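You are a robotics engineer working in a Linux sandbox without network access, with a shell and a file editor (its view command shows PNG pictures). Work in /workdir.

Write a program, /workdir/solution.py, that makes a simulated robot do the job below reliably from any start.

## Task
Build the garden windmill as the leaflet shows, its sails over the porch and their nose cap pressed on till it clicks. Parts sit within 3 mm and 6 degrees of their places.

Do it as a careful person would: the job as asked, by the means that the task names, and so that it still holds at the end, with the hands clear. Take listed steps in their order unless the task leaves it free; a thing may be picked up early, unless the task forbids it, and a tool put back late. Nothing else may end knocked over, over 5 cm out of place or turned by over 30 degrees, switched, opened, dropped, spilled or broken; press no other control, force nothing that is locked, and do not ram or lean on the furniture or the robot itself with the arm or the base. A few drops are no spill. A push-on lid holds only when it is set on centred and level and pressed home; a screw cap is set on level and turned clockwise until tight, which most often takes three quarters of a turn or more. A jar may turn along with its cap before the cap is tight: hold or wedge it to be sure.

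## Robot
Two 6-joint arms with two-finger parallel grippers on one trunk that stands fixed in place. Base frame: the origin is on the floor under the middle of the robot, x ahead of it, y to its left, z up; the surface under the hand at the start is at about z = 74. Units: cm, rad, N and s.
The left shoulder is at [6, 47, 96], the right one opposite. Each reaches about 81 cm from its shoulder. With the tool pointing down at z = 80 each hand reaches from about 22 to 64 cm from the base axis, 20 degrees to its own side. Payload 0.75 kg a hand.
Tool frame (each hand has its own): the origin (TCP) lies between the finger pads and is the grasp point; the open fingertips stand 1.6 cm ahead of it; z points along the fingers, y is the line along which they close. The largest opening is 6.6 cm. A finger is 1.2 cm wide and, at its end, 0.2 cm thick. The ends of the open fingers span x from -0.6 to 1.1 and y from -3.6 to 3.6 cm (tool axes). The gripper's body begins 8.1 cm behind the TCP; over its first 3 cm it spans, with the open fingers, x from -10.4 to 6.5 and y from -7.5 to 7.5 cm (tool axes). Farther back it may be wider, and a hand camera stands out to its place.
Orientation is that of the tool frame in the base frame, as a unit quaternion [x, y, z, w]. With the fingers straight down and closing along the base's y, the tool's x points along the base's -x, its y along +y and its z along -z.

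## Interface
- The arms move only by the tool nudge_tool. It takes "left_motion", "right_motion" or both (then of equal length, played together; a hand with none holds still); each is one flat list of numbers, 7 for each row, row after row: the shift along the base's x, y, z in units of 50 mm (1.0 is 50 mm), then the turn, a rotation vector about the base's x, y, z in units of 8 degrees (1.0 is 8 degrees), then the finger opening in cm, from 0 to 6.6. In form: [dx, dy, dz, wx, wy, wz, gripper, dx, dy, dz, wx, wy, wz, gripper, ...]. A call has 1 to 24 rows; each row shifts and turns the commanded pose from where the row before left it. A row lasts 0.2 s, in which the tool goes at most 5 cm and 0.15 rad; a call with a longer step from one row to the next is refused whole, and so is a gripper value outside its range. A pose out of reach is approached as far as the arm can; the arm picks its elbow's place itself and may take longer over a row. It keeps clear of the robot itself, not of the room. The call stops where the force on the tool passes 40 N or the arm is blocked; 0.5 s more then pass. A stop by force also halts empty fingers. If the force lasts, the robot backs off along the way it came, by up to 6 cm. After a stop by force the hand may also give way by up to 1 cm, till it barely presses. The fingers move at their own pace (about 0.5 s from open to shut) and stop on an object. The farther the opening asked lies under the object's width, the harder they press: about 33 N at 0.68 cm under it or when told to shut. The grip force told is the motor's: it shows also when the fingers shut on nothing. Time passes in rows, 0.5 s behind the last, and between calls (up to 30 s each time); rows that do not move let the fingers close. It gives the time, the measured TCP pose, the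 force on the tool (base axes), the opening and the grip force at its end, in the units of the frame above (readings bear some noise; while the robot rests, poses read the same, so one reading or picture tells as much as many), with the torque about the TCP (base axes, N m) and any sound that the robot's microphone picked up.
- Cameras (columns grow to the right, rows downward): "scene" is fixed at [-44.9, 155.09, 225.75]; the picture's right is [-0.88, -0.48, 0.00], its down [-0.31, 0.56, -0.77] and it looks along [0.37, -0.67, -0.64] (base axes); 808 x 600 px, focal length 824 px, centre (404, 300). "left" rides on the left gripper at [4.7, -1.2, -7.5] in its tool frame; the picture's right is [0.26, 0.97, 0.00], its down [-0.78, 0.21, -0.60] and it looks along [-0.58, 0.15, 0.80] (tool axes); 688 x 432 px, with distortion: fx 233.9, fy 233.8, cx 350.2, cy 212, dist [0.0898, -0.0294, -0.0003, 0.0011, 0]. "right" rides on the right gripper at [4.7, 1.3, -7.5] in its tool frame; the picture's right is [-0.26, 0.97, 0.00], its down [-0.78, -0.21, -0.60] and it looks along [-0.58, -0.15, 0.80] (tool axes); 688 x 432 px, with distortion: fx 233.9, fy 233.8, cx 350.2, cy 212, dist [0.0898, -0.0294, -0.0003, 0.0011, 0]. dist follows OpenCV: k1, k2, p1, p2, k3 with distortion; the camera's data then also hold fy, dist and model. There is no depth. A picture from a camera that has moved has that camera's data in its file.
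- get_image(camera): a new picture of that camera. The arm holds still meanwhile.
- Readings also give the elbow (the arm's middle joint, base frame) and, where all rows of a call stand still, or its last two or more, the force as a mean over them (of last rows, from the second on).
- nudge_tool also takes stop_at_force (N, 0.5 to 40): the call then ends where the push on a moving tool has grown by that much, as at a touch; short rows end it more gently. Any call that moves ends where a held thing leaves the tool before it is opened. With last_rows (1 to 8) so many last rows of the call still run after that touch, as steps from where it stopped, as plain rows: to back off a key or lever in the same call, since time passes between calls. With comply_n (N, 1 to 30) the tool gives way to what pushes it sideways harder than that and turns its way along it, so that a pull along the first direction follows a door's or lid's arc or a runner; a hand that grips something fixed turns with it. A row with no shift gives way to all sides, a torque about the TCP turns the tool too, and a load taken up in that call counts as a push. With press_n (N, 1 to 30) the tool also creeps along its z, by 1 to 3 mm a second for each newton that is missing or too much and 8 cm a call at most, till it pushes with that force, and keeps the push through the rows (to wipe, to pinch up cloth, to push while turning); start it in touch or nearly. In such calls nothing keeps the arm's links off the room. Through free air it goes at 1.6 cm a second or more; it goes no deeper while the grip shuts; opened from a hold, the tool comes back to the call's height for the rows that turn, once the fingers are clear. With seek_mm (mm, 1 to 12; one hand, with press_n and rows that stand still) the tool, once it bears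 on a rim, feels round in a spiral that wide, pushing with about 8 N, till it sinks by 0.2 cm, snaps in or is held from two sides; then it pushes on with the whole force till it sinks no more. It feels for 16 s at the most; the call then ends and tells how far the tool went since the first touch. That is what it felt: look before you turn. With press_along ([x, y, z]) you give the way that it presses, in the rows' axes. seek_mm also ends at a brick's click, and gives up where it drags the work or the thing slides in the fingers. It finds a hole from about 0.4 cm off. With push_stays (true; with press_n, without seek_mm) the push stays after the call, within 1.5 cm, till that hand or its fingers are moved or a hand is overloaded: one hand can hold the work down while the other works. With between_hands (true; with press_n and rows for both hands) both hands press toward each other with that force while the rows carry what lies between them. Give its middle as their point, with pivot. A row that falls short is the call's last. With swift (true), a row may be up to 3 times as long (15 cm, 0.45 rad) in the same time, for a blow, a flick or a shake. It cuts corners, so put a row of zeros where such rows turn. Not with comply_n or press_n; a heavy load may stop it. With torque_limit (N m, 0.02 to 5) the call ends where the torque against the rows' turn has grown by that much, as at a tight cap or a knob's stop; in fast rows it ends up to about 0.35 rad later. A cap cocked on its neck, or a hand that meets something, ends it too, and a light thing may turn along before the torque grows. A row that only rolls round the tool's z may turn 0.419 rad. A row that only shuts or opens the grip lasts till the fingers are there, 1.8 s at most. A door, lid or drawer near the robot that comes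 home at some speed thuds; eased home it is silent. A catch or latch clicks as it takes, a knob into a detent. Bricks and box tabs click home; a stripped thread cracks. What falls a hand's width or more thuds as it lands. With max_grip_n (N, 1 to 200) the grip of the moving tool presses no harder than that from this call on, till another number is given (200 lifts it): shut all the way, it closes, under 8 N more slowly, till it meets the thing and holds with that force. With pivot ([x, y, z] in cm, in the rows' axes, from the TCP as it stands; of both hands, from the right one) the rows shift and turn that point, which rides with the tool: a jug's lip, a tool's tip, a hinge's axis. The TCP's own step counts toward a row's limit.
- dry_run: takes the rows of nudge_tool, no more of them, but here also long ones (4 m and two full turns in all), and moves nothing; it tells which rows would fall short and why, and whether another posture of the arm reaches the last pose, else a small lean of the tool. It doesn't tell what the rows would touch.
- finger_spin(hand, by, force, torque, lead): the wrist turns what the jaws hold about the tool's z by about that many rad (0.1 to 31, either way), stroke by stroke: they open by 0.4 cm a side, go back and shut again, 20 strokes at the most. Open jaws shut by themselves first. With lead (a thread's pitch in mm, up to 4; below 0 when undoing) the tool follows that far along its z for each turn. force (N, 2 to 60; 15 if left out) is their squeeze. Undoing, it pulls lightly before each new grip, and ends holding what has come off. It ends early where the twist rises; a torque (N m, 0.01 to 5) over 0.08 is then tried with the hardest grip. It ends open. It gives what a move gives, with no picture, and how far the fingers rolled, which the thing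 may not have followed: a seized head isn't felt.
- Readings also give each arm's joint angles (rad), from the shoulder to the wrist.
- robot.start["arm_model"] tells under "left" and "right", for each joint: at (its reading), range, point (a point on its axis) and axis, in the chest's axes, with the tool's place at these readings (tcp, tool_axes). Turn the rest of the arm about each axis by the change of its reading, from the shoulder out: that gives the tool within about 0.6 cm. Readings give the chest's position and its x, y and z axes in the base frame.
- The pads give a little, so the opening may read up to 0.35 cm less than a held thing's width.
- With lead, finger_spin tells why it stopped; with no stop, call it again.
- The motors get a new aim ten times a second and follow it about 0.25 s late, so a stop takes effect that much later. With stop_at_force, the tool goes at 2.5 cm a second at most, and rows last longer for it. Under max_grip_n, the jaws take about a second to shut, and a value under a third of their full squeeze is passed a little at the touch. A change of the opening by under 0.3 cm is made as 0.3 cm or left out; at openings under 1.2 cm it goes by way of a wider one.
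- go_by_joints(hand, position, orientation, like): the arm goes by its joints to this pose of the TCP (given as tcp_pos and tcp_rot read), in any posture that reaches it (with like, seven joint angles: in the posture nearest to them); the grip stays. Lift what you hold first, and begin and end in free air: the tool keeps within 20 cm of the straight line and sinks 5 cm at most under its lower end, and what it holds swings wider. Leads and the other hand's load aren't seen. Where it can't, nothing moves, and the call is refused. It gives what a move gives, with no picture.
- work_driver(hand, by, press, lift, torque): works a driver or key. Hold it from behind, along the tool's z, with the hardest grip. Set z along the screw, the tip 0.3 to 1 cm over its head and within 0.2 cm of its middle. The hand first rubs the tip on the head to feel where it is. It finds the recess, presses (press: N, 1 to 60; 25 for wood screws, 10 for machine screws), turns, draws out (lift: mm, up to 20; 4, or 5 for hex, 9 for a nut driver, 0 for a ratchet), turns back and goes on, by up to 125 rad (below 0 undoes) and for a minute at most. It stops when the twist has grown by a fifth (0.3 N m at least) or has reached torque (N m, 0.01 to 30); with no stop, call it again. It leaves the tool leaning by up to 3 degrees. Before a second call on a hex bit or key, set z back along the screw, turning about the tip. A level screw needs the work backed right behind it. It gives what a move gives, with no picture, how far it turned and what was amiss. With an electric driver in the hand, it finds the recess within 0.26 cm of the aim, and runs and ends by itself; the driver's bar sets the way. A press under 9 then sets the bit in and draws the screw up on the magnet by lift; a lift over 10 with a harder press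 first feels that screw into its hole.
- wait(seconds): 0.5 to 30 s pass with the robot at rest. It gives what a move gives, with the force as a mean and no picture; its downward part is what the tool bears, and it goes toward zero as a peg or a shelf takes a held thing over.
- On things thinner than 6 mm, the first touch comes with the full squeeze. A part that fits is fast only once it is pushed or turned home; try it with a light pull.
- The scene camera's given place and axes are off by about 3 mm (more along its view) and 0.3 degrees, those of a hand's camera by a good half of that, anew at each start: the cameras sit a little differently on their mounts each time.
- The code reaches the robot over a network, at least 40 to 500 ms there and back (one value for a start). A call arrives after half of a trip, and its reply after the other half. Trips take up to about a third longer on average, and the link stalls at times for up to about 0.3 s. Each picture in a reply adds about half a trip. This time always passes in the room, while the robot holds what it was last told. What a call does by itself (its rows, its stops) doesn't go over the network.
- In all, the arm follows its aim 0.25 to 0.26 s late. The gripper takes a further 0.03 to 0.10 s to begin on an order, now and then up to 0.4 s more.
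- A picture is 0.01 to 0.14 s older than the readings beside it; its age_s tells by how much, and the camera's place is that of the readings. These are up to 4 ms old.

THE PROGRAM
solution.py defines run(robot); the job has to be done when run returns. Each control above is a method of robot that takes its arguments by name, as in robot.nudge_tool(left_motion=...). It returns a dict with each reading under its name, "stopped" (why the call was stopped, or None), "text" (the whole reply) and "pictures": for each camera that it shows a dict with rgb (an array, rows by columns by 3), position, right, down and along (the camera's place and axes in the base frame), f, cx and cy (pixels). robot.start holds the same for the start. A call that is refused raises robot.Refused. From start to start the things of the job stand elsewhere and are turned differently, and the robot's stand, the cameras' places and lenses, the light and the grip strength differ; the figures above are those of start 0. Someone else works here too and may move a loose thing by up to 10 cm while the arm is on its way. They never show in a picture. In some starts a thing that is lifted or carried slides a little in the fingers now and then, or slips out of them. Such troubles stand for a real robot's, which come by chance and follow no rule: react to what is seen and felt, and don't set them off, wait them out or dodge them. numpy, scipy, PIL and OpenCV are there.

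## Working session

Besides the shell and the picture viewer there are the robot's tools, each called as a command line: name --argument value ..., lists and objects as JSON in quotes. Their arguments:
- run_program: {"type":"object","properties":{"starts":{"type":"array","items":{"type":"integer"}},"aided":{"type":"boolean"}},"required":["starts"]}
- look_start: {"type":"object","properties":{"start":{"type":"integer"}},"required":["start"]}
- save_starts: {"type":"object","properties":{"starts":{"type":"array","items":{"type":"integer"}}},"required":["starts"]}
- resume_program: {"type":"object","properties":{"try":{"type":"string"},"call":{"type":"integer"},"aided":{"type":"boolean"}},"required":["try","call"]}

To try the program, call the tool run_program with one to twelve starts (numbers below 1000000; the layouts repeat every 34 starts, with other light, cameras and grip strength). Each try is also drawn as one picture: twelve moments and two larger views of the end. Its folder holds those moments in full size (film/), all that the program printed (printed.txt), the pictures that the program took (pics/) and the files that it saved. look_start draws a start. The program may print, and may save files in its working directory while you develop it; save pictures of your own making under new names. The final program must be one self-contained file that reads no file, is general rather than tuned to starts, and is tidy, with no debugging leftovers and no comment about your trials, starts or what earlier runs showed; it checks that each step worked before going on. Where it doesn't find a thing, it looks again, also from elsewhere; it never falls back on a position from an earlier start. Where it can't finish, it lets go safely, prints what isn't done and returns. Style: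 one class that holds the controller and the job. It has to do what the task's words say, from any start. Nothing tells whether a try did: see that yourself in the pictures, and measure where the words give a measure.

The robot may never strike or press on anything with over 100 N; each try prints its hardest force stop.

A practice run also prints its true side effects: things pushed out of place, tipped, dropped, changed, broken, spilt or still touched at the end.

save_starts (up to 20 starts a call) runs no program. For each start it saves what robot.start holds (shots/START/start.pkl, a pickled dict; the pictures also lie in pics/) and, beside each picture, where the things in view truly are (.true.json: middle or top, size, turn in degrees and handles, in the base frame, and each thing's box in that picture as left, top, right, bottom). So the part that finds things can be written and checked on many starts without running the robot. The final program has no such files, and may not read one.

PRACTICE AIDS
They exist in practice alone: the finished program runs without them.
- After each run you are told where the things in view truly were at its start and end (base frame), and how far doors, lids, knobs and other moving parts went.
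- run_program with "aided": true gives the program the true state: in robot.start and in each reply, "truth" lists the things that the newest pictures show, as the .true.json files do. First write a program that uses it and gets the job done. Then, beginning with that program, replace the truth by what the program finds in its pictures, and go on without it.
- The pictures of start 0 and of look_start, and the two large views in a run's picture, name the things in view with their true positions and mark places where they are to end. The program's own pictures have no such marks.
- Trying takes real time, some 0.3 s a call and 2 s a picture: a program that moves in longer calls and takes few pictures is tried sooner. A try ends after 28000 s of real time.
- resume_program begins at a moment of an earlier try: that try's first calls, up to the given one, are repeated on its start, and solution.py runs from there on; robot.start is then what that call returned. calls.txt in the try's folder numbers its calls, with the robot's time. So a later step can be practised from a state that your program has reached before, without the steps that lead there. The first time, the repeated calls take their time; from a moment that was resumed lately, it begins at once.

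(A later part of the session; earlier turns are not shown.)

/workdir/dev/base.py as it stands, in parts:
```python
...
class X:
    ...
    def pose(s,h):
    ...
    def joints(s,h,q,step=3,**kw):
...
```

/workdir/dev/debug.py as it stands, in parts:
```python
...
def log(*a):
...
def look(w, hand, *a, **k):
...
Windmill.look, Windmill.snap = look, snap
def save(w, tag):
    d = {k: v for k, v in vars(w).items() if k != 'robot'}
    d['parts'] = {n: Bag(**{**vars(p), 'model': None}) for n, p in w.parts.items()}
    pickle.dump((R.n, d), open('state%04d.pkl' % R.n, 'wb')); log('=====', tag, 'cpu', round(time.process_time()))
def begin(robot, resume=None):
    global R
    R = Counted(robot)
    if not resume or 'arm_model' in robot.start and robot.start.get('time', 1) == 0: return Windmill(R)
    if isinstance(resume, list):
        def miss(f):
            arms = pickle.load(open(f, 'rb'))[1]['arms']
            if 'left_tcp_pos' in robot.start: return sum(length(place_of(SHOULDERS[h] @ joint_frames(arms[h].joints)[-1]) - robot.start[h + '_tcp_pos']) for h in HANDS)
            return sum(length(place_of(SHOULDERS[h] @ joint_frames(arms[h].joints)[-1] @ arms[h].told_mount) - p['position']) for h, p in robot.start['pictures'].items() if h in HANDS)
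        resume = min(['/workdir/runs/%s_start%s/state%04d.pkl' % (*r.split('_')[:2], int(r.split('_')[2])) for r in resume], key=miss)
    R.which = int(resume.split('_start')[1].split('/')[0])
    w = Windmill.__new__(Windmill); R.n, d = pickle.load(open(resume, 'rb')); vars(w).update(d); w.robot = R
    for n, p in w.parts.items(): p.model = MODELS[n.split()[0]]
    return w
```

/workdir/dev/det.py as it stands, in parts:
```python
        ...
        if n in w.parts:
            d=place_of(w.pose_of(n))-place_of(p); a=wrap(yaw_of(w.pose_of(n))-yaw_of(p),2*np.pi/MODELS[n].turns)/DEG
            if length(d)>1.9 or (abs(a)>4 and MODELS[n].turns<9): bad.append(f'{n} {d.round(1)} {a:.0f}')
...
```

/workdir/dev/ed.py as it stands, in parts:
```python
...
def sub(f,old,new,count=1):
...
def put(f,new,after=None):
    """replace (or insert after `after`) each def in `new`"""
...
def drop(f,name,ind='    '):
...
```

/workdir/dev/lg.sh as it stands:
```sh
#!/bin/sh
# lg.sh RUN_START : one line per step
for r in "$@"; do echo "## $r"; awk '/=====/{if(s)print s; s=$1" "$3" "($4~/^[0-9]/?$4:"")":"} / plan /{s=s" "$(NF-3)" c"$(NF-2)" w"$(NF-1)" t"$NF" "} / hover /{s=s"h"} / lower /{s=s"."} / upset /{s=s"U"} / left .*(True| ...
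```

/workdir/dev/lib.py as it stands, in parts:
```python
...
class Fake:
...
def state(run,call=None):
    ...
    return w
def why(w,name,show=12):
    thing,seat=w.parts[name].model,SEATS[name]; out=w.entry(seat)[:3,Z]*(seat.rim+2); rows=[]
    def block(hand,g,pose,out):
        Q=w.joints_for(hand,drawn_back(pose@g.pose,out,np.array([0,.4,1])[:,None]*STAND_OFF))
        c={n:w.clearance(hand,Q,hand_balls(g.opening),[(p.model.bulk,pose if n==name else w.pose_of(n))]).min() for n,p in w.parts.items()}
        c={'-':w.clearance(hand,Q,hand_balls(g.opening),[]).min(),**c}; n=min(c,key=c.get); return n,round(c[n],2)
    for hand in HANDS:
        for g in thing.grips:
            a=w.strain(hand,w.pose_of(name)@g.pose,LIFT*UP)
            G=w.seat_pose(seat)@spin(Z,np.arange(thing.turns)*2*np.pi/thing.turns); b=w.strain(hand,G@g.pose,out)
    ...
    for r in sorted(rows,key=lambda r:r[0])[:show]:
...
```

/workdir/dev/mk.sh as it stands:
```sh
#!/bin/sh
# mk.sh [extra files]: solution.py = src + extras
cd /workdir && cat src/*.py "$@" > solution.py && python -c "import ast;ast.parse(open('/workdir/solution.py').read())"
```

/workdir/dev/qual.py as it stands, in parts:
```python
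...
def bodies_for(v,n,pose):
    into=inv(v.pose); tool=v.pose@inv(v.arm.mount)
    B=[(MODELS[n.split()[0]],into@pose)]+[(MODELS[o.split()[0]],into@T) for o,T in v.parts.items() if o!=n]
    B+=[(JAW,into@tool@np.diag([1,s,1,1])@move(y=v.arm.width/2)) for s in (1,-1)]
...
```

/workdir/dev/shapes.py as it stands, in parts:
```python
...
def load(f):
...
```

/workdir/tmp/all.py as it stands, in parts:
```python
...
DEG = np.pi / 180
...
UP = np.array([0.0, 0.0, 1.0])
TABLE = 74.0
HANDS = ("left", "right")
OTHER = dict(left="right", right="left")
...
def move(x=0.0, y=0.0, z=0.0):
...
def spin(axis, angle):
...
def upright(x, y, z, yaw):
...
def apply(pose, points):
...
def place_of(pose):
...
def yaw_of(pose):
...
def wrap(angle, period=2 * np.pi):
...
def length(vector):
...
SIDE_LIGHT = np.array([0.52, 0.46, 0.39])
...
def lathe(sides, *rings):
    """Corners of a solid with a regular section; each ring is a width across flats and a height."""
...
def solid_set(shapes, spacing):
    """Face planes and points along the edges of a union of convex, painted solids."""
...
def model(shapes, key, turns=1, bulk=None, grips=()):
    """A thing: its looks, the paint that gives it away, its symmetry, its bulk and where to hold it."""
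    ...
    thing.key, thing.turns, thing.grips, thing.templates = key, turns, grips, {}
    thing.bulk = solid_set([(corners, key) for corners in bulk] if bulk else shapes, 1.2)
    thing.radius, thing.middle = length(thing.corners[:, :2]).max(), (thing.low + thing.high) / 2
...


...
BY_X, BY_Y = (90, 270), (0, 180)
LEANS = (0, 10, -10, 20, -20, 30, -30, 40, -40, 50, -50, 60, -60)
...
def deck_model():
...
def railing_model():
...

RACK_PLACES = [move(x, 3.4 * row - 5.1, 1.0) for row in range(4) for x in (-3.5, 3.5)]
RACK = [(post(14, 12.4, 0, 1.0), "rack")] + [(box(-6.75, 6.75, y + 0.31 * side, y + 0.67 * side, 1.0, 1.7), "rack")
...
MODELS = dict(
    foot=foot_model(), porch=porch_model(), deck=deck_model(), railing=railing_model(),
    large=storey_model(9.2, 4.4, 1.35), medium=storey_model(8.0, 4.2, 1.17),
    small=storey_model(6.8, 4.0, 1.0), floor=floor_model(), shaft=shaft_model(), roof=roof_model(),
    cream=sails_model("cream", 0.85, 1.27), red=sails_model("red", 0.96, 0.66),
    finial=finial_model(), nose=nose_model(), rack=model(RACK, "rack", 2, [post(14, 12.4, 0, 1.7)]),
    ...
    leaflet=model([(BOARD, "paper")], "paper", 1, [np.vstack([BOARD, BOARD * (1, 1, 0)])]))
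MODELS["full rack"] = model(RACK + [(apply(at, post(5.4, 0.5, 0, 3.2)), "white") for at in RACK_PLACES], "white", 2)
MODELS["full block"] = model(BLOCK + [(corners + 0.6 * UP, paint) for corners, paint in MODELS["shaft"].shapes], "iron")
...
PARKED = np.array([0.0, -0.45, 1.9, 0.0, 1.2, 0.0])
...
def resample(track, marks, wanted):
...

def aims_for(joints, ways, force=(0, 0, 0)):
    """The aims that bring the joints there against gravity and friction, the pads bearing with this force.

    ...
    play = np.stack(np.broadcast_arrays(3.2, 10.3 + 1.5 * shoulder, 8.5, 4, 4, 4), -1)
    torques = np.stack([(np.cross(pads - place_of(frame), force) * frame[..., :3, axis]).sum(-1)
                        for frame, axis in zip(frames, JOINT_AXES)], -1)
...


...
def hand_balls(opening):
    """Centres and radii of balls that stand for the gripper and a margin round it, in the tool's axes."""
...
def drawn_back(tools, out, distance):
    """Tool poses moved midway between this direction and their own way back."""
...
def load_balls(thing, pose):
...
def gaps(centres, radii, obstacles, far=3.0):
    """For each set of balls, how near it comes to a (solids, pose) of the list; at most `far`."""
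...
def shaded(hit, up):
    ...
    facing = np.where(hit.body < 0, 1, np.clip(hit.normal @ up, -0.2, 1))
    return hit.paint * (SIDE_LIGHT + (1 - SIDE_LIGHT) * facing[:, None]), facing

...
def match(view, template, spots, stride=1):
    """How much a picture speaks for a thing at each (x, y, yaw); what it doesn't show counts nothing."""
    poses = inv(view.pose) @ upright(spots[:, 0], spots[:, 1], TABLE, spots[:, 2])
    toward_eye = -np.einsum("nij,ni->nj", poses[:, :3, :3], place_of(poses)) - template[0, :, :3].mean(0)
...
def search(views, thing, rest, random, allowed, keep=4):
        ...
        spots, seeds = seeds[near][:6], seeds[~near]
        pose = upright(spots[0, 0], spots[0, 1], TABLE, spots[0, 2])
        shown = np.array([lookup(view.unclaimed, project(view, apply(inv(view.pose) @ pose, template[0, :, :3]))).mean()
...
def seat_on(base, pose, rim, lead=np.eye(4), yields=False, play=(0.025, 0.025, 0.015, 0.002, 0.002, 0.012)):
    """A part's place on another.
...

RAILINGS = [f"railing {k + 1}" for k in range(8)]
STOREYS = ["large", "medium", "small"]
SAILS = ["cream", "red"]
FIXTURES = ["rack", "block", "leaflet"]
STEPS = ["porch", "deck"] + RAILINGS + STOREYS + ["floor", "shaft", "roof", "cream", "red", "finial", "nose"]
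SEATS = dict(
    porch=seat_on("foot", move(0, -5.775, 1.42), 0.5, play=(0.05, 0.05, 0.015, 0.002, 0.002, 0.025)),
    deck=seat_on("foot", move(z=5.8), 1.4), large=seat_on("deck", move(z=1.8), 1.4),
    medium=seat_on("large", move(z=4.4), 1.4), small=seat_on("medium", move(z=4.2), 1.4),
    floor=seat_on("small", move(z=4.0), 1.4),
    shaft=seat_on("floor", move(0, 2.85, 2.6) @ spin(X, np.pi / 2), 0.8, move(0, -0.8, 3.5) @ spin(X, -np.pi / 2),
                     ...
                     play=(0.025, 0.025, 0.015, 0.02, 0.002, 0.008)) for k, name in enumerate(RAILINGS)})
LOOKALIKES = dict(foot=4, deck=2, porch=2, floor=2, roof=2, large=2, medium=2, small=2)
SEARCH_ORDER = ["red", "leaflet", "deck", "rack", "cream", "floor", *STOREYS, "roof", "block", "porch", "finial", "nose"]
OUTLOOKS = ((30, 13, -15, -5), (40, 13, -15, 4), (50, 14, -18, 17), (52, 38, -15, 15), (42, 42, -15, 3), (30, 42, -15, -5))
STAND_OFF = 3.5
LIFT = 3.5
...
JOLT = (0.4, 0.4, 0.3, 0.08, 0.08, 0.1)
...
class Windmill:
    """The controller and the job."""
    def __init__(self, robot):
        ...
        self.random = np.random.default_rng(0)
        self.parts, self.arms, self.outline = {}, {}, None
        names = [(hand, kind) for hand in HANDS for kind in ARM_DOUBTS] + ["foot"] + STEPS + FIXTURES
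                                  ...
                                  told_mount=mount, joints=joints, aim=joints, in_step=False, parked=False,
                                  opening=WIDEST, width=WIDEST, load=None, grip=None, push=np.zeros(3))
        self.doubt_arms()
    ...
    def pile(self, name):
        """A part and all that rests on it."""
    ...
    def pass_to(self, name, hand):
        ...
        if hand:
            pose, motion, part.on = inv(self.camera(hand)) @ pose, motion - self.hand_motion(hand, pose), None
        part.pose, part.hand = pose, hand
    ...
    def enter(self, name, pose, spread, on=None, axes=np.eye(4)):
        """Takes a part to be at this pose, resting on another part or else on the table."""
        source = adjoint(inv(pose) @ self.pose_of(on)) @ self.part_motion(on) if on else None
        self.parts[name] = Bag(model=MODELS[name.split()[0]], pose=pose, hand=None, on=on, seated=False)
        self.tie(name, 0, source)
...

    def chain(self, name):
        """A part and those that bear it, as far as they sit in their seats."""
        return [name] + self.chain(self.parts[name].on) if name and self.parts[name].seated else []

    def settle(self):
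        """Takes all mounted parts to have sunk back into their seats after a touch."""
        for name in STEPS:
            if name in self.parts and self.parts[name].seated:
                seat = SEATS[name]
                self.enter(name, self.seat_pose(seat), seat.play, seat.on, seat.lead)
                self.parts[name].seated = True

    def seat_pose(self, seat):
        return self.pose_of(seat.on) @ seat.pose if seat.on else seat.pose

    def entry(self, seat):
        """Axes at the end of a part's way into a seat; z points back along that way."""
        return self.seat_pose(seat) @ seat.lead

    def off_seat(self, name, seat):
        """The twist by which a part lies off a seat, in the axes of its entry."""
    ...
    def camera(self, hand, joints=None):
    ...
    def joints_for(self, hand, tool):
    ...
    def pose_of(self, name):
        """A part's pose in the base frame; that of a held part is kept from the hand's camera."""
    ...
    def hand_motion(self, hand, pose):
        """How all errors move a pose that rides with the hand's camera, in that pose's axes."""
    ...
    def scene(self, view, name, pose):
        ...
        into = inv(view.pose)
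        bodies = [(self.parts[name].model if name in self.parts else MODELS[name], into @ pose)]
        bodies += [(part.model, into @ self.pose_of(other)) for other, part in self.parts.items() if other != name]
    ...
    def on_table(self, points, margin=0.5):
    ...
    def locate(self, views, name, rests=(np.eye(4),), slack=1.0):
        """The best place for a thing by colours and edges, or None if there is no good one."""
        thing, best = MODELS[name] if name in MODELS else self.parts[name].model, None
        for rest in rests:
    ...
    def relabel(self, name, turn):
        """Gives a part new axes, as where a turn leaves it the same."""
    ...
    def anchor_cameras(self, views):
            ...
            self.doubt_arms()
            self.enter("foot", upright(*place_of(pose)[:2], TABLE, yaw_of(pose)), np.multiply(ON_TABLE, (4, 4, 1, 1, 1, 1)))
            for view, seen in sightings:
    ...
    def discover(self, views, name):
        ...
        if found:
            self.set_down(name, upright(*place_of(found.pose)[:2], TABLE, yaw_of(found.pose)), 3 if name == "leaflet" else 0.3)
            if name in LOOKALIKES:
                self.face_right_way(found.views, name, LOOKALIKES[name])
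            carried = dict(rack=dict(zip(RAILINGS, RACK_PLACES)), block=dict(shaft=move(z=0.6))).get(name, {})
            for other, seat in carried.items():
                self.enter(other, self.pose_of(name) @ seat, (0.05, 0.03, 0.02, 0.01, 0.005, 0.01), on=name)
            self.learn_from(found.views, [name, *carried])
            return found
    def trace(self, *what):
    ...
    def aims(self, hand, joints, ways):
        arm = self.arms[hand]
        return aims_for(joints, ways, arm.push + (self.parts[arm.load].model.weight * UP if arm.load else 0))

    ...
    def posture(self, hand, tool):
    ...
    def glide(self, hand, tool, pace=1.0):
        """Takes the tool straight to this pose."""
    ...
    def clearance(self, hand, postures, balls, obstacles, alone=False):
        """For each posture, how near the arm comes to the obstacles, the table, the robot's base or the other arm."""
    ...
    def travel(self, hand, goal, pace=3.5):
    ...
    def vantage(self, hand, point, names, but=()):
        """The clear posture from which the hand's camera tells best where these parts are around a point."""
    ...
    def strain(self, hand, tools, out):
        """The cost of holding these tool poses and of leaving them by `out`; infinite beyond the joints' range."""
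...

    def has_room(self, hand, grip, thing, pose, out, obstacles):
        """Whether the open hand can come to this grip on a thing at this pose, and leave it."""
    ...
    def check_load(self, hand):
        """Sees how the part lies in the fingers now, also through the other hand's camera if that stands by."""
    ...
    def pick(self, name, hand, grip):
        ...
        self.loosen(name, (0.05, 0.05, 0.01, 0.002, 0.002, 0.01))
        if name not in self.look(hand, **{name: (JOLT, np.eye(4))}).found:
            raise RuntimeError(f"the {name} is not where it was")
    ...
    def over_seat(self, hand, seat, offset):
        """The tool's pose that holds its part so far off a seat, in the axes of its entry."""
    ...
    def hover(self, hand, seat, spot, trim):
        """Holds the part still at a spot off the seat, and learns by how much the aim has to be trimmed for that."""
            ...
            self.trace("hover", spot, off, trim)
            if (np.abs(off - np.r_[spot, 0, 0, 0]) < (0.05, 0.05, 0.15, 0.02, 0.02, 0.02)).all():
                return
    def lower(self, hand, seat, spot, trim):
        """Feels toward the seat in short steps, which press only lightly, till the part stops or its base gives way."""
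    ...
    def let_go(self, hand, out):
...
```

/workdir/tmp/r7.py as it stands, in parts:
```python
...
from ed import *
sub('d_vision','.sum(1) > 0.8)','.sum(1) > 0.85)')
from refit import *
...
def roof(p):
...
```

```bash
cd /workdir/dev && python - <<'EOF'
from ed import *
sub('d_vision','''    return hit.paint * (SIDE_LIGHT + (1 - SIDE_LIGHT) * facing[:, None]), facing''','''    lit = np.maximum(facing, facing * (2 - facing))
    return hit.paint * (SIDE_LIGHT + (1 - SIDE_LIGHT) * lit[:, None]), facing''')
sub('c_arm','def aims_for(joints, ways, force=(0, 0, 0)):','def aims_for(joints, ways, push):')
sub('c_arm','the pads bearing with this force.','the pads bearing with a force and moment.')
sub('c_arm','(np.cross(pads - place_of(frame), force) * frame[..., :3, axis])','((np.cross(pads - place_of(frame), push[:3]) + push[3:]) * frame[..., :3, axis])')
sub('f_motion','''        return aims_for(joints, ways, arm.push + (self.parts[arm.load].model.weight * UP if arm.load else 0))''',
'''        return aims_for(joints, ways, arm.push + (0, 0, self.parts[arm.load].model.weight if arm.load else 0, 0, 0, 0))''')
sub('e_belief','push=np.zeros(3)','push=np.zeros(6)')
sub('e_belief','LOOKALIKES =','''HOLDERS = dict(
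    shaft=seat_on("block", move(z=0.6), 2.6, play=(0.05, 0.05, 0.02, 0.01, 0.01, 0.02)),
    finial=seat_on("block", move(0, -5.5, 0.9), 1.1, play=(0.05, 0.05, 0.03, 0.03, 0.03, 0.03)),
    **{name: seat_on("rack", place, 0.7, play=(0.05, 0.03, 0.02, 0.01, 0.005, 0.01))
       for name, place in zip(RAILINGS, RACK_PLACES)})
LOOKALIKES =''')
sub('e_belief','''self.parts[name] = Bag(model=MODELS[name.split()[0]], pose=pose, hand=None, on=on, seated=False)''','''self.parts[name] = Bag(model=MODELS[name], pose=pose, hand=None, on=on, seat=None)''')
sub('e_belief','MODELS[name.split()[0]]','MODELS[name]',0)
sub('e_belief','self.parts[name].model if name in self.parts else MODELS[name]','MODELS[name]')
sub('e_belief','MODELS[name] if name in MODELS else self.parts[name].model','MODELS[name]')
sub('e_belief','RAILINGS = [f"railing {k + 1}" for k in range(8)]\n','')
sub('b_models','RACK_PLACES =','RAILINGS = [f"railing {k + 1}" for k in range(8)]\nRACK_PLACES =')
sub('b_models','deck=deck_model(), railing=railing_model(),','deck=deck_model(), **dict.fromkeys(RAILINGS, railing_model()),')
sub('e_belief','pose, motion, part.on = inv(self.camera(hand)) @ pose, motion - self.hand_motion(hand, pose), None','pose, motion = inv(self.camera(hand)) @ pose, motion - self.hand_motion(hand, pose)\n            part.on = part.seat = None')
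put('e_belief','''
    def chain(self, name):
        """A part and those that bear it, as far as they sit in seats."""
        return [name] + self.chain(self.parts[name].on) if name and self.parts[name].seat else []

    def seat(self, name, seat, spread=None):
        """Takes a part to sit in a seat, as loosely as that lets it."""
        self.enter(name, self.seat_pose(seat), spread or seat.play, seat.on, seat.lead)
        self.parts[name].seat = seat if seat.on else None

    def mounted(self, name):
        return name in self.parts and self.parts[name].seat is SEATS.get(name, False)

    def settle(self):
        """Takes all mounted parts to have sunk back into their seats after a touch."""
        for name in filter(self.mounted, STEPS):
            self.seat(name, SEATS[name])
''')
sub('e_belief','''            carried = dict(rack=dict(zip(RAILINGS, RACK_PLACES)), block=dict(shaft=move(z=0.6))).get(name, {})
            for other, seat in carried.items():
                self.enter(other, self.pose_of(name) @ seat, (0.05, 0.03, 0.02, 0.01, 0.005, 0.01), on=name)
''','''            carried = dict(rack=RAILINGS, block=["shaft"]).get(name, [])
            for other in carried:
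                self.seat(other, HOLDERS[other])
''')
drop('g_plan','has_room'); drop('g_plan','choose')
put('g_plan','''
    def station(self, name, poses, out=LIFT * UP, costs=0, obstacles=None):
        """Poses at which a part may be taken or left, with the cost of each hand's grips at each."""
        thing = MODELS[name]
        tools = poses[:, None] @ np.array([grip.pose for grip in thing.grips])
        table = np.array([self.strain(hand, tools, out) for hand in HANDS]) + np.reshape(costs, (-1, 1))
        table += [grip.cost / 2 for grip in thing.grips]
        return Bag(thing=thing, poses=poses, out=out, tools=tools, table=table, rooms={},
                   obstacles=self.obstacles(self.pile(name)) if obstacles is None else obstacles)

    def source(self, name, obstacles=None):
        """The station where a part lies; after failures, chance has a say in the choice of grip."""
        station = self.station(name, self.pose_of(name) @ MODELS[name].likes, obstacles=obstacles)
        station.table += self.random.random((2, 1, len(station.thing.grips))) * 0.5 * self.failures.count(name)
        return station

    def goal(self, name, seats, costs=0):
        station = self.station(name, np.array([self.seat_pose(seat) for seat in seats]),
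                               self.entry(seats[0])[:3, Z] * (seats[0].rim + 2), costs)
        station.seats = seats
        return station

    def has_room(self, station, side, number, grip):
        """Whether the open hand can come to a grip at a station and leave it; if not, that grip is struck."""
        tool, hand, thing = station.tools[number, grip], HANDS[side], station.thing
        key = hand, *tool.round(2).ravel()
        if key not in station.rooms:
            tools = drawn_back(tool, station.out, np.array([0, 0.4, 1])[:, None] * STAND_OFF)
            station.rooms[key] = self.clearance(hand, self.joints_for(hand, tools), hand_balls(thing.grips[grip].opening),
                                                station.obstacles + [(thing.bulk, station.poses[number])], True).min() > 0.1
        if not station.rooms[key]:
            station.table[side, number, grip] = np.inf
        return station.rooms[key]

    def choose(self, *stations):
        """The first leg of the cheapest way to carry a part from station to station, or None."""
        while True:
            legs, rest = [], 0
            for here, there in list(zip(stations, stations[1:]))[::-1]:
                arriving = there.table + np.reshape(rest, (-1, 1))
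                leaving = here.table + arriving.min(1, keepdims=True)
                legs, rest = [(here, there, leaving, arriving)] + legs, leaving.min((0, 2))
            if np.isinf(rest.min()):
                return None
            number, stops = rest.argmin(), []
            for here, there, leaving, arriving in legs:
                side, grip = divmod(leaving[:, number].argmin(), leaving.shape[2])
                stops.append((here, side, number, grip))
                number = arriving[side, :, grip].argmin()
                stops.append((there, side, number, grip))
            if all(self.has_room(*stop) for stop in stops):
                (here, side, start, grip), (_, _, end, _) = stops[:2]
                return Bag(cost=rest.min(), hand=HANDS[side], grip=here.thing.grips[grip], start=start, end=end)

    def free_spots(self, name, keep_off=()):
        """The station of the places where a part may wait: its holder, or clear spots of the table."""
        if name in HOLDERS:
            return self.goal(name, [HOLDERS[name]])
        x, y, yaw = self.random.uniform((22, -55, -np.pi), (64, 55, np.pi), (2500, 3)).T
        poses, balls = upright(x, y, TABLE, yaw), load_balls(MODELS[name], np.eye(4))
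        balls = balls[np.unique((balls[:, :2] / 1.5).round(), axis=0, return_index=True)[1]]
        centres = apply(poses, balls[:, :3] * (1, 1, 0))
        gap = gaps(centres, balls[:, 3], self.obstacles([name]) + [(YARD, pose) for pose in (self.pose_of("foot"), *keep_off)], 5)
        clear = np.flatnonzero((gap > 1.8) & self.on_table(centres, 2).all(1))[:300]
        if not len(clear):
            raise RuntimeError(f"there is no room for the {name}")
        return self.goal(name, [seat_on(None, pose, 0.1, play=(0.3, 0.3, 0.02, 0.002, 0.002, 0.05)) for pose in poses[clear]],
                         2 * np.exp(-gap[clear] / 2) + 0.01 * length(place_of(poses[clear] - self.pose_of(name))))

    def backing(self, roof, obstacles):
        """For each hand, the grip with which the other one can hold the cap against it, or None."""
        plans = []
        for side in range(2):
            station = self.station("cap", roof[None], obstacles=obstacles)
            station.table[side] = np.inf
            plans.append(self.choose(station, station))
        return plans

    def toil(self, foot, sources, limit):
        """How awkward the building is with the foot at this pose; the count ends where it passes the limit."""
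        poses, total = dict(foot=foot), 0
        for name in STEPS:
            poses[name] = poses[SEATS[name].on] @ SEATS[name].pose
        for name in sources:
            seat = SEATS[name]
            obstacles = self.obstacles(poses) + [(MODELS[other].bulk, poses[other]) for other in list(poses)[:STEPS.index(name) + 1]]
            goal = self.station(name, poses[name][None], (poses[name] @ seat.lead)[:3, Z] * (seat.rim + 2), 0, obstacles)
            for side, plan in enumerate(self.backing(poses["roof"], obstacles) if name == "nose" else ()):
                goal.table[side] += plan.cost if plan else np.inf
            direct = self.choose(sources[name], goal)
            plan = direct or name not in HOLDERS and self.choose(goal, goal)
            total += plan.cost + (0 if direct else DETOUR) if plan else np.inf
            if total >= limit:
                break
        return total
''',after='strain')
sub('e_belief','STAND_OFF = 3.5','YARD = solid_set([(lathe(12, (21, 0), (21, 9)), "slab")], 50)\nDETOUR = 2.0\nSTAND_OFF = 3.5')
sub('e_belief','"cream", "red", "finial", "nose"]\nSEATS','"cream", "red", "nose", "finial"]\nSEATS')
sub('e_belief','self.parts, self.arms, self.outline = {}, {}, None','self.parts, self.arms, self.outline, self.failures = {}, {}, None, []')
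sub('b_models','''    thing.bulk =''','''    thing.likes = spin(Z, np.arange(turns) * 2 * np.pi / turns)
    thing.bulk =''')
sub('b_models','MODELS["full rack"] =','MODELS["cap"] = Bag(bulk=MODELS["roof"].bulk, grips=grip(BY_X, 5.8, 0.3, LEANS, at=(0, -1.5)))\nMODELS["full rack"] =')
sub('/workdir/dev/debug.py',"{**vars(p), 'model': None}","{**vars(p), 'model': None, 'seat': p.seat and ('SEATS' if p.seat is SEATS[n] else 'HOLDERS')}")
for f in ('/workdir/dev/debug.py','/workdir/dev/lib.py'):
    s=open(f).read(); import re
    s=re.sub(r"for n, ?p in w.parts.items\(\): p.model ?= ?MODELS\[n.split\(\)\[0\]\]","""w.failures = getattr(w, 'failures', [])
    for a in w.arms.values(): a.push = np.resize(a.push, 6)
    for n, p in w.parts.items():
        if hasattr(p, 'seated'): p.seat = 'SEATS' if p.seated else 'HOLDERS' if p.on in FIXTURES else None; del p.seated
        p.model, p.seat = MODELS[n], p.seat and globals()[p.seat][n]""",s); open(f,'w').write(s)
import glob
for f in ('refit','qual'): sub('/workdir/dev/%s.py'%f,'MODELS[o.split()[0]]','MODELS[o]',0)
sub('/workdir/dev/qual.py','MODELS[n.split()[0]]','MODELS[n]',0)
EOF
cat > plan0.py <<'EOF'
from lib import *
L=pickle.load(open('/workdir/tmp/layouts.pkl','rb'))
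def world(s):
    w=Windmill(Fake(s)); P,w.outline=L[s]
    for n,(p,on) in P.items(): w.parts[n]=Bag(model=MODELS[n],pose=p,hand=None,on=on,seat=None)
    for h in HANDS: w.arms[h].joints=PARKED
    return w
if __name__=='__main__':
    w=world(int(sys.argv[1])); t=time.time()
    S={n:w.source(n,w.obstacles(['foot']+STEPS)) for n in STEPS[::-1]}
    print('          ',*['%4d'%a for a in range(-180,180,20)])
    for x in (36,42,48,54):
      for y in (-12,-5,2,9):
        print('%3d %3d   '%(x,y),*['%4.0f'%w.toil(upright(x,y,TABLE,a*DEG),S,40) for a in range(-180,180,20)])
    print(time.time()-t)
EOF
python plan0.py 7 | sed 's/ inf/   ./g'
```

```text
           -180 -160 -140 -120 -100  -80  -60  -40  -20    0   20   40   60   80  100  120  140  160
 36 -12       .    .    .    .    .    .    .    .    .    .    .    .    .    .    .    .    .    .
 36  -5       .    .    .    .    .    .    .    .    .    .    .    .    .    .    .    .    .    .
 36   2       .    .    .    .    .    .    .    9    .    .    8   10    .    .    .    .    .    .
 36   9       .    .    .    .    .    8    6    6    6    6    8    .    .    .    .    .    .    .
 42 -12       .    .    .    .    .    .    .    .    .    .    .    .    .    .    .    .    .    .
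 42  -5       .    .    .    .    .    .    .    .    .    .    .    .    .    .    .    .    .    .
 42   2       .    .    .    .    .    .    .    .    .    .    .    .    .    .    .    .    .    .
 42   9       .    .    .    .    .    .    8    .    7    .   13    .    .    .    .    .    .    .
 48 -12       .    .    .    .    .    .    .    .    .    .    .    .    .    .    .    .    .    .
 48  -5       .    .    .    .    .    .    .    .    .    .    .    .    .    .    .    .    .    .
 48   2       .    .    .    .    .    .    .    .    .    .    .    .    .    .    .    .    .    .
 48   9       .    .    .    .    .    .    .    .    .    .    .    .    .    .    .    .    .    .
 54 -12       .    .    .    .    .    .    .    .    .    .    .    .    .    .    .    .    .    .
 54  -5       .    .    .    .    .    .    .    .    .    .    .    .    .    .    .    .    .    .
 54   2       .    .    .    .    .    .    .    .    .    .    .    .    .    .    .    .    .    .
 54   9       .    .    .    .    .    .    .    .    .    .    .    .    .    .    .    .    .    .
8.77603530883789
```

```bash
cd /workdir/dev && cat > plan1.py <<'EOF'
from plan0 import *
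w=world(int(sys.argv[1])); t=time.time()
S={n:w.source(n,w.obstacles(['foot']+STEPS)) for n in STEPS[::-1]}
G=dict(porch=['porch'],rail=RAILINGS,stor=['deck']+STOREYS,floor=['floor'],shaft=['shaft'],roof=['roof'],cream=['cream'],red=['red'],nose=['nose'],finial=['finial'])
if len(sys.argv)>2: G={k:G[k] for k in sys.argv[2].split(',')}
print('       ',*['%-12s'%g for g in G])
def ch(c): return '.' if c>90 else str(min(9,int(c)))
for x in (33,39,45,51):
  for y in (-12,-5,2,9,16):
    print('%3d %3d'%(x,y),*[''.join(ch(w.toil(upright(x,y,TABLE,a*DEG),{n:S[n] for n in g},99)) for a in range(-180,180,30)) for g in G.values()])
print(time.time()-t)
EOF
python plan1.py 7
```

```text
        porch        rail         stor         floor        shaft        roof         cream        red          nose         finial      
 33 -12 000001000000 ............ 122122122122 000000000000 .10000000... 000000000000 210000000132 231011002..2 222342001.23 000000000000
 33  -5 000002000000 .......5.... 000000000000 000000000000 ..0000000... 000000000000 210000000122 2.100.002..2 2224.1000223 000000000000
 33   2 000000000000 2.32.22323.2 000000000000 000000002000 ...00000.... 002000002000 220000000522 2.200.00...2 22..00010322 000000000000
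 33   9 020000000000 122211112221 000000000000 000000010000 ...00000.... 012200012200 221000000322 23200100..42 23.100011422 000000000000
 33  16 000000000000 112211111221 000000000000 000000000000 ....0001.... 122221222221 222000001422 23320100..42 3..100011.33 000000000000
 39 -12 000000000000 ............ 233233233233 000000000000 ..0000001... 000000000000 200000000.32 2.001100...3 2224..111.33 000000000000
 39  -5 0000020004.0 ............ 111111111111 000000000000 ..000000.... 000000000000 210000000.32 2.100000...2 224..1001.23 000000000000
 39   2 00000200..00 .......4.... 000000000000 000000002000 ...00000.... 002000012000 220000000.22 22200100...2 23...0011.22 000000000000
 39   9 000000043000 222222222222 000000000000 000000021100 ...00000.... 022200022200 221000001.22 23200.00...2 2...00011.22 000000000000
 39  16 000000000000 112211111221 000000000000 000000000000 ....000..... 222222222221 222000001.32 2332020....2 3..100013.44 000000000000
 45 -12 100000000... ............ 544544544544 000000000000 ..000000.... 000000000000 200000000..2 24000001.... 224...212..2 000000000000
 45  -5 00000000.... ............ 221221221221 001000011000 ..000000.... 011000011000 210000001.42 23100000.... 23....001.32 000000000000
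 45   2 00000201...0 ............ 111111111111 000000022000 ...00001.... 022100022100 220000001.32 22200101...2 2....1001.22 000000000000
 45   9 0000002...00 .......44... 000000000000 000001122200 ...1000..... 122221222211 22100000..32 2220010....2 3....001..33 000000000000
 45  16 00100000.000 222222222222 000000000000 000000012100 ....000..... 222222222222 22200000..32 2232010....3 ....1001...4 000000000000
 51 -12 21002000.... ............ 866866866866 020000020000 ..00000..... 040000040000 200000001..2 2200100..... 24.....2...2 000000000000
 51  -5 0000000..... ............ 432432432432 022000032000 ...0000..... 032000032000 21000000...2 2220000..... 2.....11...2 000010000000
 51   2 0000011..... ............ 211211211211 100200122100 ...0000..... 122200222200 22000000...2 2220000..... 3.....11...3 000000000000
 51   9 0000024....0 ........5... 000000000000 000021222211 ....000..... 222233222231 22100000...2 2221010..... ......01..84 010000000000
 51  16 000000....30 .4..4...4.4. 000000000000 000003222221 ....00...... 222223222223 22200001..42 2232011..... .....101.... 000000000000
12.142358541488647
```

```bash
cd /workdir/dev && python - <<'EOF'
from ed import *
put('a_geom','''
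def stance_of(pose):
    """The x, y and yaw of a pose that stands on the table."""
    return np.array([pose[X, 3], pose[Y, 3], yaw_of(pose)])


def standing(stance):
    return upright(stance[..., 0], stance[..., 1], TABLE, stance[..., 2])
''',after='yaw_of')
sub('d_vision','upright(spots[:, 0], spots[:, 1], TABLE, spots[:, 2])','standing(spots)')
sub('d_vision','upright(spots[0, 0], spots[0, 1], TABLE, spots[0, 2])','standing(spots[0])',0)
sub('e_belief','upright(*place_of(pose)[:2], TABLE, yaw_of(pose))','standing(stance_of(pose))')
sub('e_belief','upright(*place_of(found.pose)[:2], TABLE, yaw_of(found.pose))','standing(stance_of(found.pose))')
sub('g_plan','''        x, y, yaw = self.random.uniform((22, -55, -np.pi), (64, 55, np.pi), (2500, 3)).T
        poses, balls = upright(x, y, TABLE, yaw), load_balls(MODELS[name], np.eye(4))
''','''        poses = standing(self.random.uniform((22, -55, -np.pi), (64, 55, np.pi), (2500, 3)))
        balls = load_balls(MODELS[name], np.eye(4))
''')
sub('g_plan','''            direct = self.choose(sources[name], goal)
''','''            source = Bag(**{**vars(sources[name]), "table": sources[name].table.copy(), "rooms": {}, "obstacles": obstacles})
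            direct = self.choose(source, goal)
''')
put('g_plan','''
    def site(self):
        """The best place to build: the stances that lead the foot there, and the parts that lie in its way."""
        here = stance_of(self.pose_of("foot"))
        sources = {name: self.source(name) for name in sorted(STEPS, key=lambda name: len(MODELS[name].grips))}
        names = FIXTURES + [name for name in STEPS if not self.parts[name].seat]
        outlines = [apply(self.pose_of(name), MODELS[name].bulk.points) for name in names]
        first, points = np.cumsum([0] + [len(some) for some in outlines[:-1]]), np.vstack(outlines)

        def room(stances):
            return np.minimum.reduceat(np.abs(apply(inv(standing(stances)), points)[..., :2]).max(-1).min(0), first) - 7.5

        needed = np.minimum(room(here[None]) - 0.2, [4 if name == "finial" else 1.5 for name in names])
        best = Bag(cost=self.toil(standing(here), sources, np.inf), legs=[], way=[], blockers=[])
        moves = np.mgrid[30:56:4, -14:24:4, -np.pi:np.pi:20 * DEG].reshape(3, -1).T - here
        moves[:, 2] = wrap(moves[:, 2])
        efforts = 4 + 0.1 * length(moves * (1, 1, 5))
        for effort, change in sorted(zip(efforts, moves.tolist())):
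            there, options = here + change, []
            if effort + 4 > best.cost or not self.on_table(there[None], 9):
                continue
            crowding = np.minimum.reduceat(length(points[:, :2] - there[:2]), first) < 12
            for legs in ([there], [np.r_[there[:2], here[2]], there], [np.r_[here[:2], there[2]], there]):
                way = resample([here, *legs], np.linspace(0, 1, len(legs) + 1), np.linspace(0, 1, 25))
                blockers = [name for name, hit, near in zip(names, room(way) < needed, crowding)
                            if hit or near and name in STEPS[2:]]
                if not set(blockers) & set(FIXTURES):
                    options.append(Bag(cost=effort + 0.3 * len(legs) + DETOUR * len(blockers), legs=legs,
                                       way=standing(way), blockers=blockers))
            option = min(options, key=lambda option: option.cost, default=best)
            if option.cost + 4 < best.cost:
                option.cost += self.toil(standing(there), sources, best.cost - option.cost)
                best = min(best, option, key=lambda option: option.cost)
        return best
''',after='toil')
EOF
cat > plan2.py <<'EOF'
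from plan0 import *
for s in range(int(sys.argv[1]),34,2):
    w=world(s); t=time.time()
    if 'nose' not in w.parts: w.parts['nose']=Bag(model=MODELS['nose'],pose=upright(30,-30,TABLE,0),hand=None,on=None,seat=None)
    for n in RAILINGS+['shaft']: w.parts[n].seat=HOLDERS[n]
    b=w.site(); f=lambda a:'(%d %d %d)'%(a[0],a[1],wrap(a[2])/DEG)
    print(s,f(stance_of(w.pose_of('foot'))),'->',b.legs and f(b.legs[-1]),len(b.legs),b.blockers,'%.1f'%b.cost,'rack',f(stance_of(w.pose_of('rack'))),'%.0fs'%(time.time()-t),flush=True)
EOF
(python plan2.py 0 > ../tmp/o0 2>&1 & python plan2.py 1 > ../tmp/o1 2>&1; wait); cat ../tmp/o0 ../tmp/o1 | sort -n
```

```text
0 (47 -4 -92) -> (34 -6 39) 1 ['floor', 'cream'] 23.3 rack (33 15 92) 14s
1 (55 0 18) -> (38 -14 -120) 1 ['floor', 'cream', 'nose'] 29.8 rack (32 5 -73) 15s
2 (53 4 -79) -> (34 -2 20) 2 ['porch', 'deck', 'floor'] 25.0 rack (30 16 115) 16s
3 (55 -16 68) -> (30 -10 -100) 2 ['porch', 'floor', 'cream', 'nose'] 31.2 rack (45 3 -96) 20s
4 (59 -7 88) -> (34 1 0) 1 ['porch', 'cream'] 19.9 rack (36 19 -85) 21s
5 (52 4 -101) -> (34 2 -40) 1 ['floor', 'nose'] 22.3 rack (35 22 -84) 23s
6 (56 -9 -163) -> [] 0 [] inf rack (44 13 70) 11s
7 (47 3 -74) -> (38 10 -40) 2 [] 12.1 rack (27 26 -96) 16s
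8 (57 3 -18) -> (34 6 0) 1 ['porch', 'floor'] 20.5 rack (37 24 -88) 20s
9 (41 2 -158) -> (34 -1 20) 2 ['red'] 18.1 rack (28 18 96) 18s
10 (42 -12 -101) -> (46 -2 -19) 1 ['deck', 'nose'] 21.9 rack (32 9 78) 20s
11 (50 -17 -102) -> (42 -14 20) 1 ['roof'] 22.6 rack (38 5 -105) 12s
12 (56 0 108) -> (34 2 0) 1 ['porch', 'small', 'floor', 'nose'] 28.7 rack (30 19 99) 22s
13 (50 -5 153) -> (34 -2 20) 1 ['floor', 'nose'] 23.2 rack (35 19 106) 20s
14 (52 -3 -98) -> (38 -6 0) 2 ['floor', 'finial'] 26.7 rack (42 15 -106) 12s
15 (55 -3 12) -> (34 1 0) 1 ['porch', 'floor', 'nose'] 20.3 rack (35 20 47) 22s
16 (49 -6 172) -> (46 -6 0) 2 ['floor', 'nose'] 24.7 rack (39 13 -103) 35s
17 (58 -8 58) -> (34 -6 40) 1 ['floor', 'nose'] 25.2 rack (37 15 87) 17s
18 (50 -5 -74) -> [] 0 [] inf rack (32 11 86) 8s
19 (43 7 61) -> (34 6 0) 1 [] 15.2 rack (28 26 101) 19s
20 (45 0 22) -> [] 0 [] inf rack (23 18 103) 33s
21 (54 -6 -93) -> (46 2 0) 1 ['porch'] 17.9 rack (30 10 -92) 23s
22 (61 -8 -80) -> (34 -14 59) 1 ['porch', 'floor'] 33.9 rack (43 12 77) 18s
23 (41 -2 160) -> (38 2 20) 2 ['cream'] 18.4 rack (29 19 100) 36s
24 (61 -12 105) -> (50 6 0) 1 ['deck', 'small', 'floor'] 30.1 rack (33 -1 -83) 15s
25 (43 -6 -90) -> (42 -14 -140) 1 ['roof'] 32.2 rack (35 12 92) 11s
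26 (55 1 -80) -> (38 -1 40) 1 ['porch'] 24.7 rack (35 16 114) 15s
27 (55 -3 118) -> (38 -2 40) 1 ['porch'] 23.8 rack (35 16 103) 15s
28 (35 -10 1) -> (34 -6 40) 1 ['porch'] 15.4 rack (31 14 91) 17s
29 (54 -14 -162) -> (42 -14 -120) 1 ['floor', 'nose'] 29.1 rack (40 7 -101) 17s
30 (46 -8 -102) -> (30 -6 20) 1 ['floor'] 19.3 rack (38 12 80) 25s
31 (52 -9 -179) -> (46 -2 20) 2 ['porch'] 22.7 rack (37 17 -79) 34s
32 (50 5 106) -> (50 18 -19) 2 ['deck'] 21.3 rack (28 22 98) 23s
33 (49 -2 -71) -> (34 -6 40) 2 ['porch', 'floor'] 22.6 rack (29 15 90) 21s
```

```bash
cd /workdir/dev && python - <<'EOF'
from ed import *
sub('h_job','''self.look(hand, **{name: (JOLT, np.eye(4))}).found''','''self.look(hand, **{name: (NUDGE, inv(self.pose_of(name)) @ move(*place_of(self.pose_of(name))))}).found''')
sub('e_belief','JOLT =','NUDGE = (0.5, 0.5, 0.02, 0.002, 0.002, 0.12)\nJOLT =')
sub('h_job','''< (0.05, 0.05, 0.15, 0.02, 0.02, 0.02)).all()''','''< np.add(seat.play, (0.03, 0.03, 0.13, 0.02, 0.02, 0.01))).all()''')
put('h_job','''
    def confirm(self, hand, name, seat):
        """Sees whether a part that has been let go sits in its seat."""
        self.settle()
        self.enter(name, self.seat_pose(seat), np.add(seat.play, (0.07, 0.07, 0.12, 0.02, 0.02, 0.02)), seat.on, seat.lead)
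        found = name in self.look(hand, **{name: (JOLT, seat.lead)}).found
        if not self.arms[OTHER[hand]].parked:
            found |= name in self.look(OTHER[hand]).found
        off = self.off_seat(name, seat)
        self.trace("left", name, found, off)
        if not found or seat.on and (length(off[:3]) > 0.25 or length(off[3:]) > 5 * DEG):
            raise RuntimeError(f"the {name} does not sit right")
        self.parts[name].seat = seat if seat.on else None

    def carry(self, name, plan, seat):
        hand = plan.hand
        self.trace("plan", name, "to", seat.on, hand, plan.cost, plan.grip.width, plan.grip.pose[Z, X])
        self.relabel(name, MODELS[name].likes[plan.start])
        self.pick(name, hand, plan.grip)
        self.travel(hand, self.posture(hand, self.over_seat(hand, seat, (seat.rim + 2) * UP)), 2.5)
        self.check_load(hand)
        self.glide(hand, self.over_seat(hand, seat, (seat.rim + 1) * UP))
        self.insert(hand, seat)
        self.let_go(hand, self.entry(seat)[:3, Z])
        self.confirm(hand, name, seat)

    def set_aside(self, name, keep_off=()):
        """Takes a part, or first what lies on it, to a place where it is out of the way."""
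        name = self.pile(name)[-1]
        spots = self.free_spots(name, keep_off)
        plan = self.choose(self.source(name), spots)
        if not plan:
            raise RuntimeError(f"no hand can take the {name} away")
        self.carry(name, plan, spots.seats[plan.end])

    def advance(self, name):
        """Takes a part to its seat or, where no grip allows that, to a place from which one does."""
        if len(self.pile(name)) > 1:
            return self.set_aside(name)
        source, goal = self.source(name), self.goal(name, [SEATS[name]])
        for relays in range(3):
            stations = [source, *(self.free_spots(name) for _ in range(relays)), goal]
            plan = self.choose(*stations)
            if plan:
                return self.carry(name, plan, stations[1].seats[plan.end])
        raise RuntimeError(f"no hand can take the {name} to its place")
''')
drop('h_job','mount')
sub('/workdir/dev/debug.py','def save(w, tag):','''_edge = Windmill.edge_to; EDGE = open('edge.txt', 'w')
def edge(w, hand, joints, *a):
    arm = w.arms[hand]; start, before = arm.joints.copy(), arm.aim.copy(); out = _edge(w, hand, joints, *a)
    print(R.n, hand, (arm.load or 'none').split()[0], traceback.extract_stack()[-2].name, *['%.5f' % x for x in np.r_[start, joints, arm.joints, before, arm.aim]], file=EDGE, flush=True); return out
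Windmill.edge_to = edge
def save(w, tag):''')
EOF
cd .. && cat > tmp/exp.py <<'EOF'
def run(robot):
    w=begin(robot,['032_33_635'])
    n='red'
    for _ in range(3):
        if w.mounted(n): break
        save(w,n); w.advance(n)
    _insert=w.insert
    def insert(hand,seat):
        if seat.on!='shaft': return _insert(hand,seat)
        w.travel(OTHER[hand], w.vantage(OTHER[hand], place_of(w.entry(seat)), ['nose', seat.on])); w.check_load(hand)
        trim=np.zeros(3); spot=(seat.rim+.25)*UP
        w.hover(hand,seat,spot,trim); save(w,'hovering'); w.lower(hand,seat,spot,trim); save(w,'lowered'); raise RuntimeError('stop')
    try:
        for _ in range(3): save(w,'nose'); w.advance('nose')
    except RuntimeError as e: log('FAIL',e)
EOF
dev/mk.sh dev/debug.py tmp/exp.py
```

```text
(no output)
```

resume_program --try "032_start33" --call 635 --aided true

```text
start 33: the program crashed; ended at 726 s after 0 calls; force stops 0; side effects: mill cream is still touched; picture: runs/033_start33/film.png
truly, at the start (base frame, cm): windmill foot middle [48.9, -1.4, 77.6], turned -71.0 degrees; porch middle [31.1, -1.9, 75.9], turned 40.0 degrees; stage deck middle [55.5, 20.1, 75.6], turned -171.0 degrees; white railing middle [23.5, 19.0, 76.6], turned -89.0 degrees; white railing middle [23.7, 12.0, 76.6], turned -89.0 degrees; white railing middle [26.9, 19.1, 76.6], turned -89.0 degrees; white railing middle [27.1, 12.1, 76.6], turned -89.0 degrees; white railing middle [30.3, 19.1, 76.6], turned -89.0 degrees; white railing middle [30.5, 12.1, 76.6], turned -89.0 degrees; white railing middle [33.7, 19.2, 76.6], turned -89.0 degrees; white railing middle [33.9, 12.2, 76.6], turned -89.0 degrees; large thatched storey middle [48.4, 40.5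, 76.9], turned 39.0 degrees; medium thatched storey middle [36.2, 35.9, 76.8], turned -71.0 degrees; small thatched storey middle [25.0, 38.8, 76.7], turned 95.0 degrees; green cap floor middle [34.9, -20.0, 75.3], turned -169.0 degrees; windshaft middle [42.6, -43.7, 80.0], turned -48.0 degrees
truly, at the end (base frame, cm): windmill foot middle [48.9, -1.4, 77.6], turned -71.0 degrees; porch middle [43.5, -3.3, 77.3], turned -71.0 degrees; stage deck middle [48.8, -1.4, 81.4], turned 109.0 degrees; white railing middle [42.0, 2.0, 82.2], turned 64.0 degrees; white railing middle [46.3, 5.9, 82.2], turned -161.0 degrees; white railing middle [52.3, 5.5, 82.2], turned 154.0 degrees; white railing middle [56.1, 1.1, 82.2], turned -71.0 degrees; white railing middle [55.8, -4.8, 82.2], turned -116.0 degrees; white railing middle [51.4, -8.7, 82.2], turned -161.0 degrees; white railing middle [45.5, -8.4, 82.5], turned -25.0 degrees; white railing middle [41.6, -3.9, 82.2], turned -71.0 degrees; large thatched storey middle [48.3, 40.4, 76.9], turned 39.0 degrees; medium thatched storey middle [48.8, -1.4, 84.4], turned 109.0 degrees; small thatched storey middle [48.9, -1.4, 88.5], turned -161.0 degrees; green cap floor middle [29.5, -12.8, 75.3], turned -172.0 degrees; windshaft middle [29.2, -10.0, 77.2], turned -37.0 degrees
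Traceback (most recent call last):
  File "solution.py", line 1780, in run
    save(w,n); w.advance(n)
               ~~~~~~~~~^^^
  File "solution.py", line 1710, in advance
    raise RuntimeError(f"no hand can take the {name} to its place")
RuntimeError: no hand can take the red to its place
```

```bash
cd /workdir; dev/lg.sh 033_33; tail -24 runs/033_start33/log.txt | cut -c1-170
```

```text
## 033_33
635 red :
635 ===== red cpu 1
```

```bash
cd /workdir/dev && python - <<'EOF'
import re
s=open('lib.py').read(); s=s[:s.index('def why(')]+'''def why(w,st,show=10):
    names=[next((n for n,m in MODELS.items() if m.bulk is o[0]),'?') for o in st.obstacles]
    for i in np.argsort(st.table.ravel())[:show]:
        h,k,g=np.unravel_index(i,st.table.shape); G=st.thing.grips[g]; hand=HANDS[h]
        if np.isinf(st.table[h,k,g]): break
        Q=w.joints_for(hand,drawn_back(st.tools[k,g],st.out,np.array([0,.4,1])[:,None]*STAND_OFF))
        c={n:w.clearance(hand,Q,hand_balls(G.opening),o,True).min() for n,o in [('-',[]),('self',[(st.thing.bulk,st.poses[k])])]+[(n,[o]) for n,o in zip(names,st.obstacles)]}
        n=min(c,key=c.get); print(hand,k,'w',G.width,'tilt',round(np.arcsin(G.pose[Z,X])/DEG),'cost %.2f'%st.table[h,k,g],n,round(c[n],2),Q[0])
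'''; open('lib.py','w').write(s)
EOF
python - <<'EOF'
from lib import *
w=state('032_33',635); g=w.goal('red',[SEATS['red']]); why(w,g); print(); why(w,w.source('red'),4)
for G,t in zip(g.thing.grips,g.tools[0]): print(round(np.arcsin(G.pose[Z,X])/DEG),w.joints_for('right',t),w.joints_for('left',t))
EOF
```

```text
right 0 w 2.8 tilt 0 cost 0.02 cream 0.65 [ 1.13  0.53  1.89 -2.17  1.08 -0.56]
right 0 w 2.8 tilt -10 cost 0.04 cream 0.65 [ 1.13  0.44  1.87 -1.99  0.89 -0.73]
right 0 w 2.8 tilt 10 cost 0.05 cream 0.65 [ 1.12  0.62  1.87 -2.29  1.29 -0.46]
right 0 w 2.8 tilt 10 cost 0.06 cream 0.67 [ 1.12  0.43  1.87 -1.98  0.88  2.38]
right 0 w 2.8 tilt 0 cost 0.13 cream 0.67 [ 1.13  0.5   1.89 -2.16  1.07  2.56]
right 0 w 2.8 tilt -20 cost 0.13 cream 0.65 [ 1.11  0.38  1.82 -1.72  0.74 -1.  ]
right 0 w 2.8 tilt 20 cost 0.14 cream 0.67 [ 1.11  0.37  1.81 -1.7   0.72  2.11]
right 0 w 2.8 tilt 20 cost 0.14 - 0.31 [ 1.11  0.73  1.82 -2.39  1.48 -0.39]
right 0 w 2.8 tilt -30 cost 0.26 cream 0.65 [ 1.09  0.35  1.74 -1.34  0.65 -1.37]
right 0 w 2.8 tilt 30 cost 0.27 cream 0.67 [ 1.08  0.35  1.72 -1.31  0.65  1.72]

0 [ 1.13  0.5   1.89 -2.16  1.07  2.56] [-1.28  1.28  0.34  1.59  1.65 -1.64]
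10 [ 1.12  0.43  1.87 -1.98  0.88  2.38] [-1.27  1.29  0.2   1.42  1.66 -1.51]
-10 [ 1.13  0.6   1.88 -2.29  1.27  2.67] [-1.27  1.35  0.33  1.76  1.66 -1.68]
20 [ 1.11  0.37  1.81 -1.7   0.72  2.11] [-1.25  1.23  0.2   1.25  1.68 -1.46]
-20 [ 1.11  0.71  1.84 -2.39  1.47  2.74] [-1.26  1.47  0.2   1.94  1.67 -1.67]
30 [ 1.08  0.35  1.72 -1.31  0.65  1.72] [-1.23  1.18  0.2   1.07  1.7  -1.41]
-30 [ 1.09  0.82  1.77 -2.47  1.65  2.77] [-1.24  1.53  0.2   2.11  1.69 -1.73]
40 [ 1.05  0.35  1.6  -0.89  0.68  1.31] [-1.19  1.13  0.2   0.9   1.73 -1.37]
-40 [ 1.06  0.93  1.66 -2.56  1.81  2.78] [-1.2   1.58  0.2   2.28  1.72 -1.77]
50 [ 1.01  0.39  1.45 -0.56  0.81  0.99] [-1.15  1.09  0.2   0.72  1.77 -1.33]
-50 [ 1.02  1.04  1.53 -2.66  1.94  2.77] [-1.16  1.62  0.2   2.46  1.75 -1.81]
0 [ 1.13  0.53  1.89 -2.17  1.08 -0.56] [-1.28  1.29  0.36  1.59  1.65  1.48]
10 [ 1.12  0.62  1.87 -2.29  1.29 -0.46] [-1.27  1.37  0.33  1.77  1.67  1.44]
-10 [ 1.13  0.44  1.87 -1.99  0.89 -0.73] [-1.27  1.26  0.29  1.42  1.65  1.57]
20 [ 1.11  0.73  1.82 -2.39  1.48 -0.39] [-1.25  1.49  0.2   1.94  1.67  1.45]
-20 [ 1.11  0.38  1.82 -1.72  0.74 -1.  ] [-1.26  1.25  0.2   1.25  1.68  1.67]
30 [ 1.08  0.84  1.74 -2.47  1.66 -0.36] [-1.23  1.54  0.2   2.12  1.69  1.4 ]
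-30 [ 1.09  0.35  1.74 -1.34  0.65 -1.37] [-1.24  1.19  0.2   1.08  1.7   1.72]
40 [ 1.05  0.95  1.63 -2.56  1.81 -0.36] [-1.19  1.59  0.2   2.29  1.72  1.36]
-40 [ 1.06  0.35  1.63 -0.92  0.67 -1.79] [-1.2   1.14  0.2   0.91  1.74  1.76]
50 [ 1.01  1.06  1.49 -2.66  1.93 -0.38] [-1.15  1.63  0.2   2.47  1.76  1.32]
-50 [ 1.02  0.38  1.49 -0.58  0.8  -2.12] [-1.16  1.1   0.2   0.73  1.78  1.79]
```

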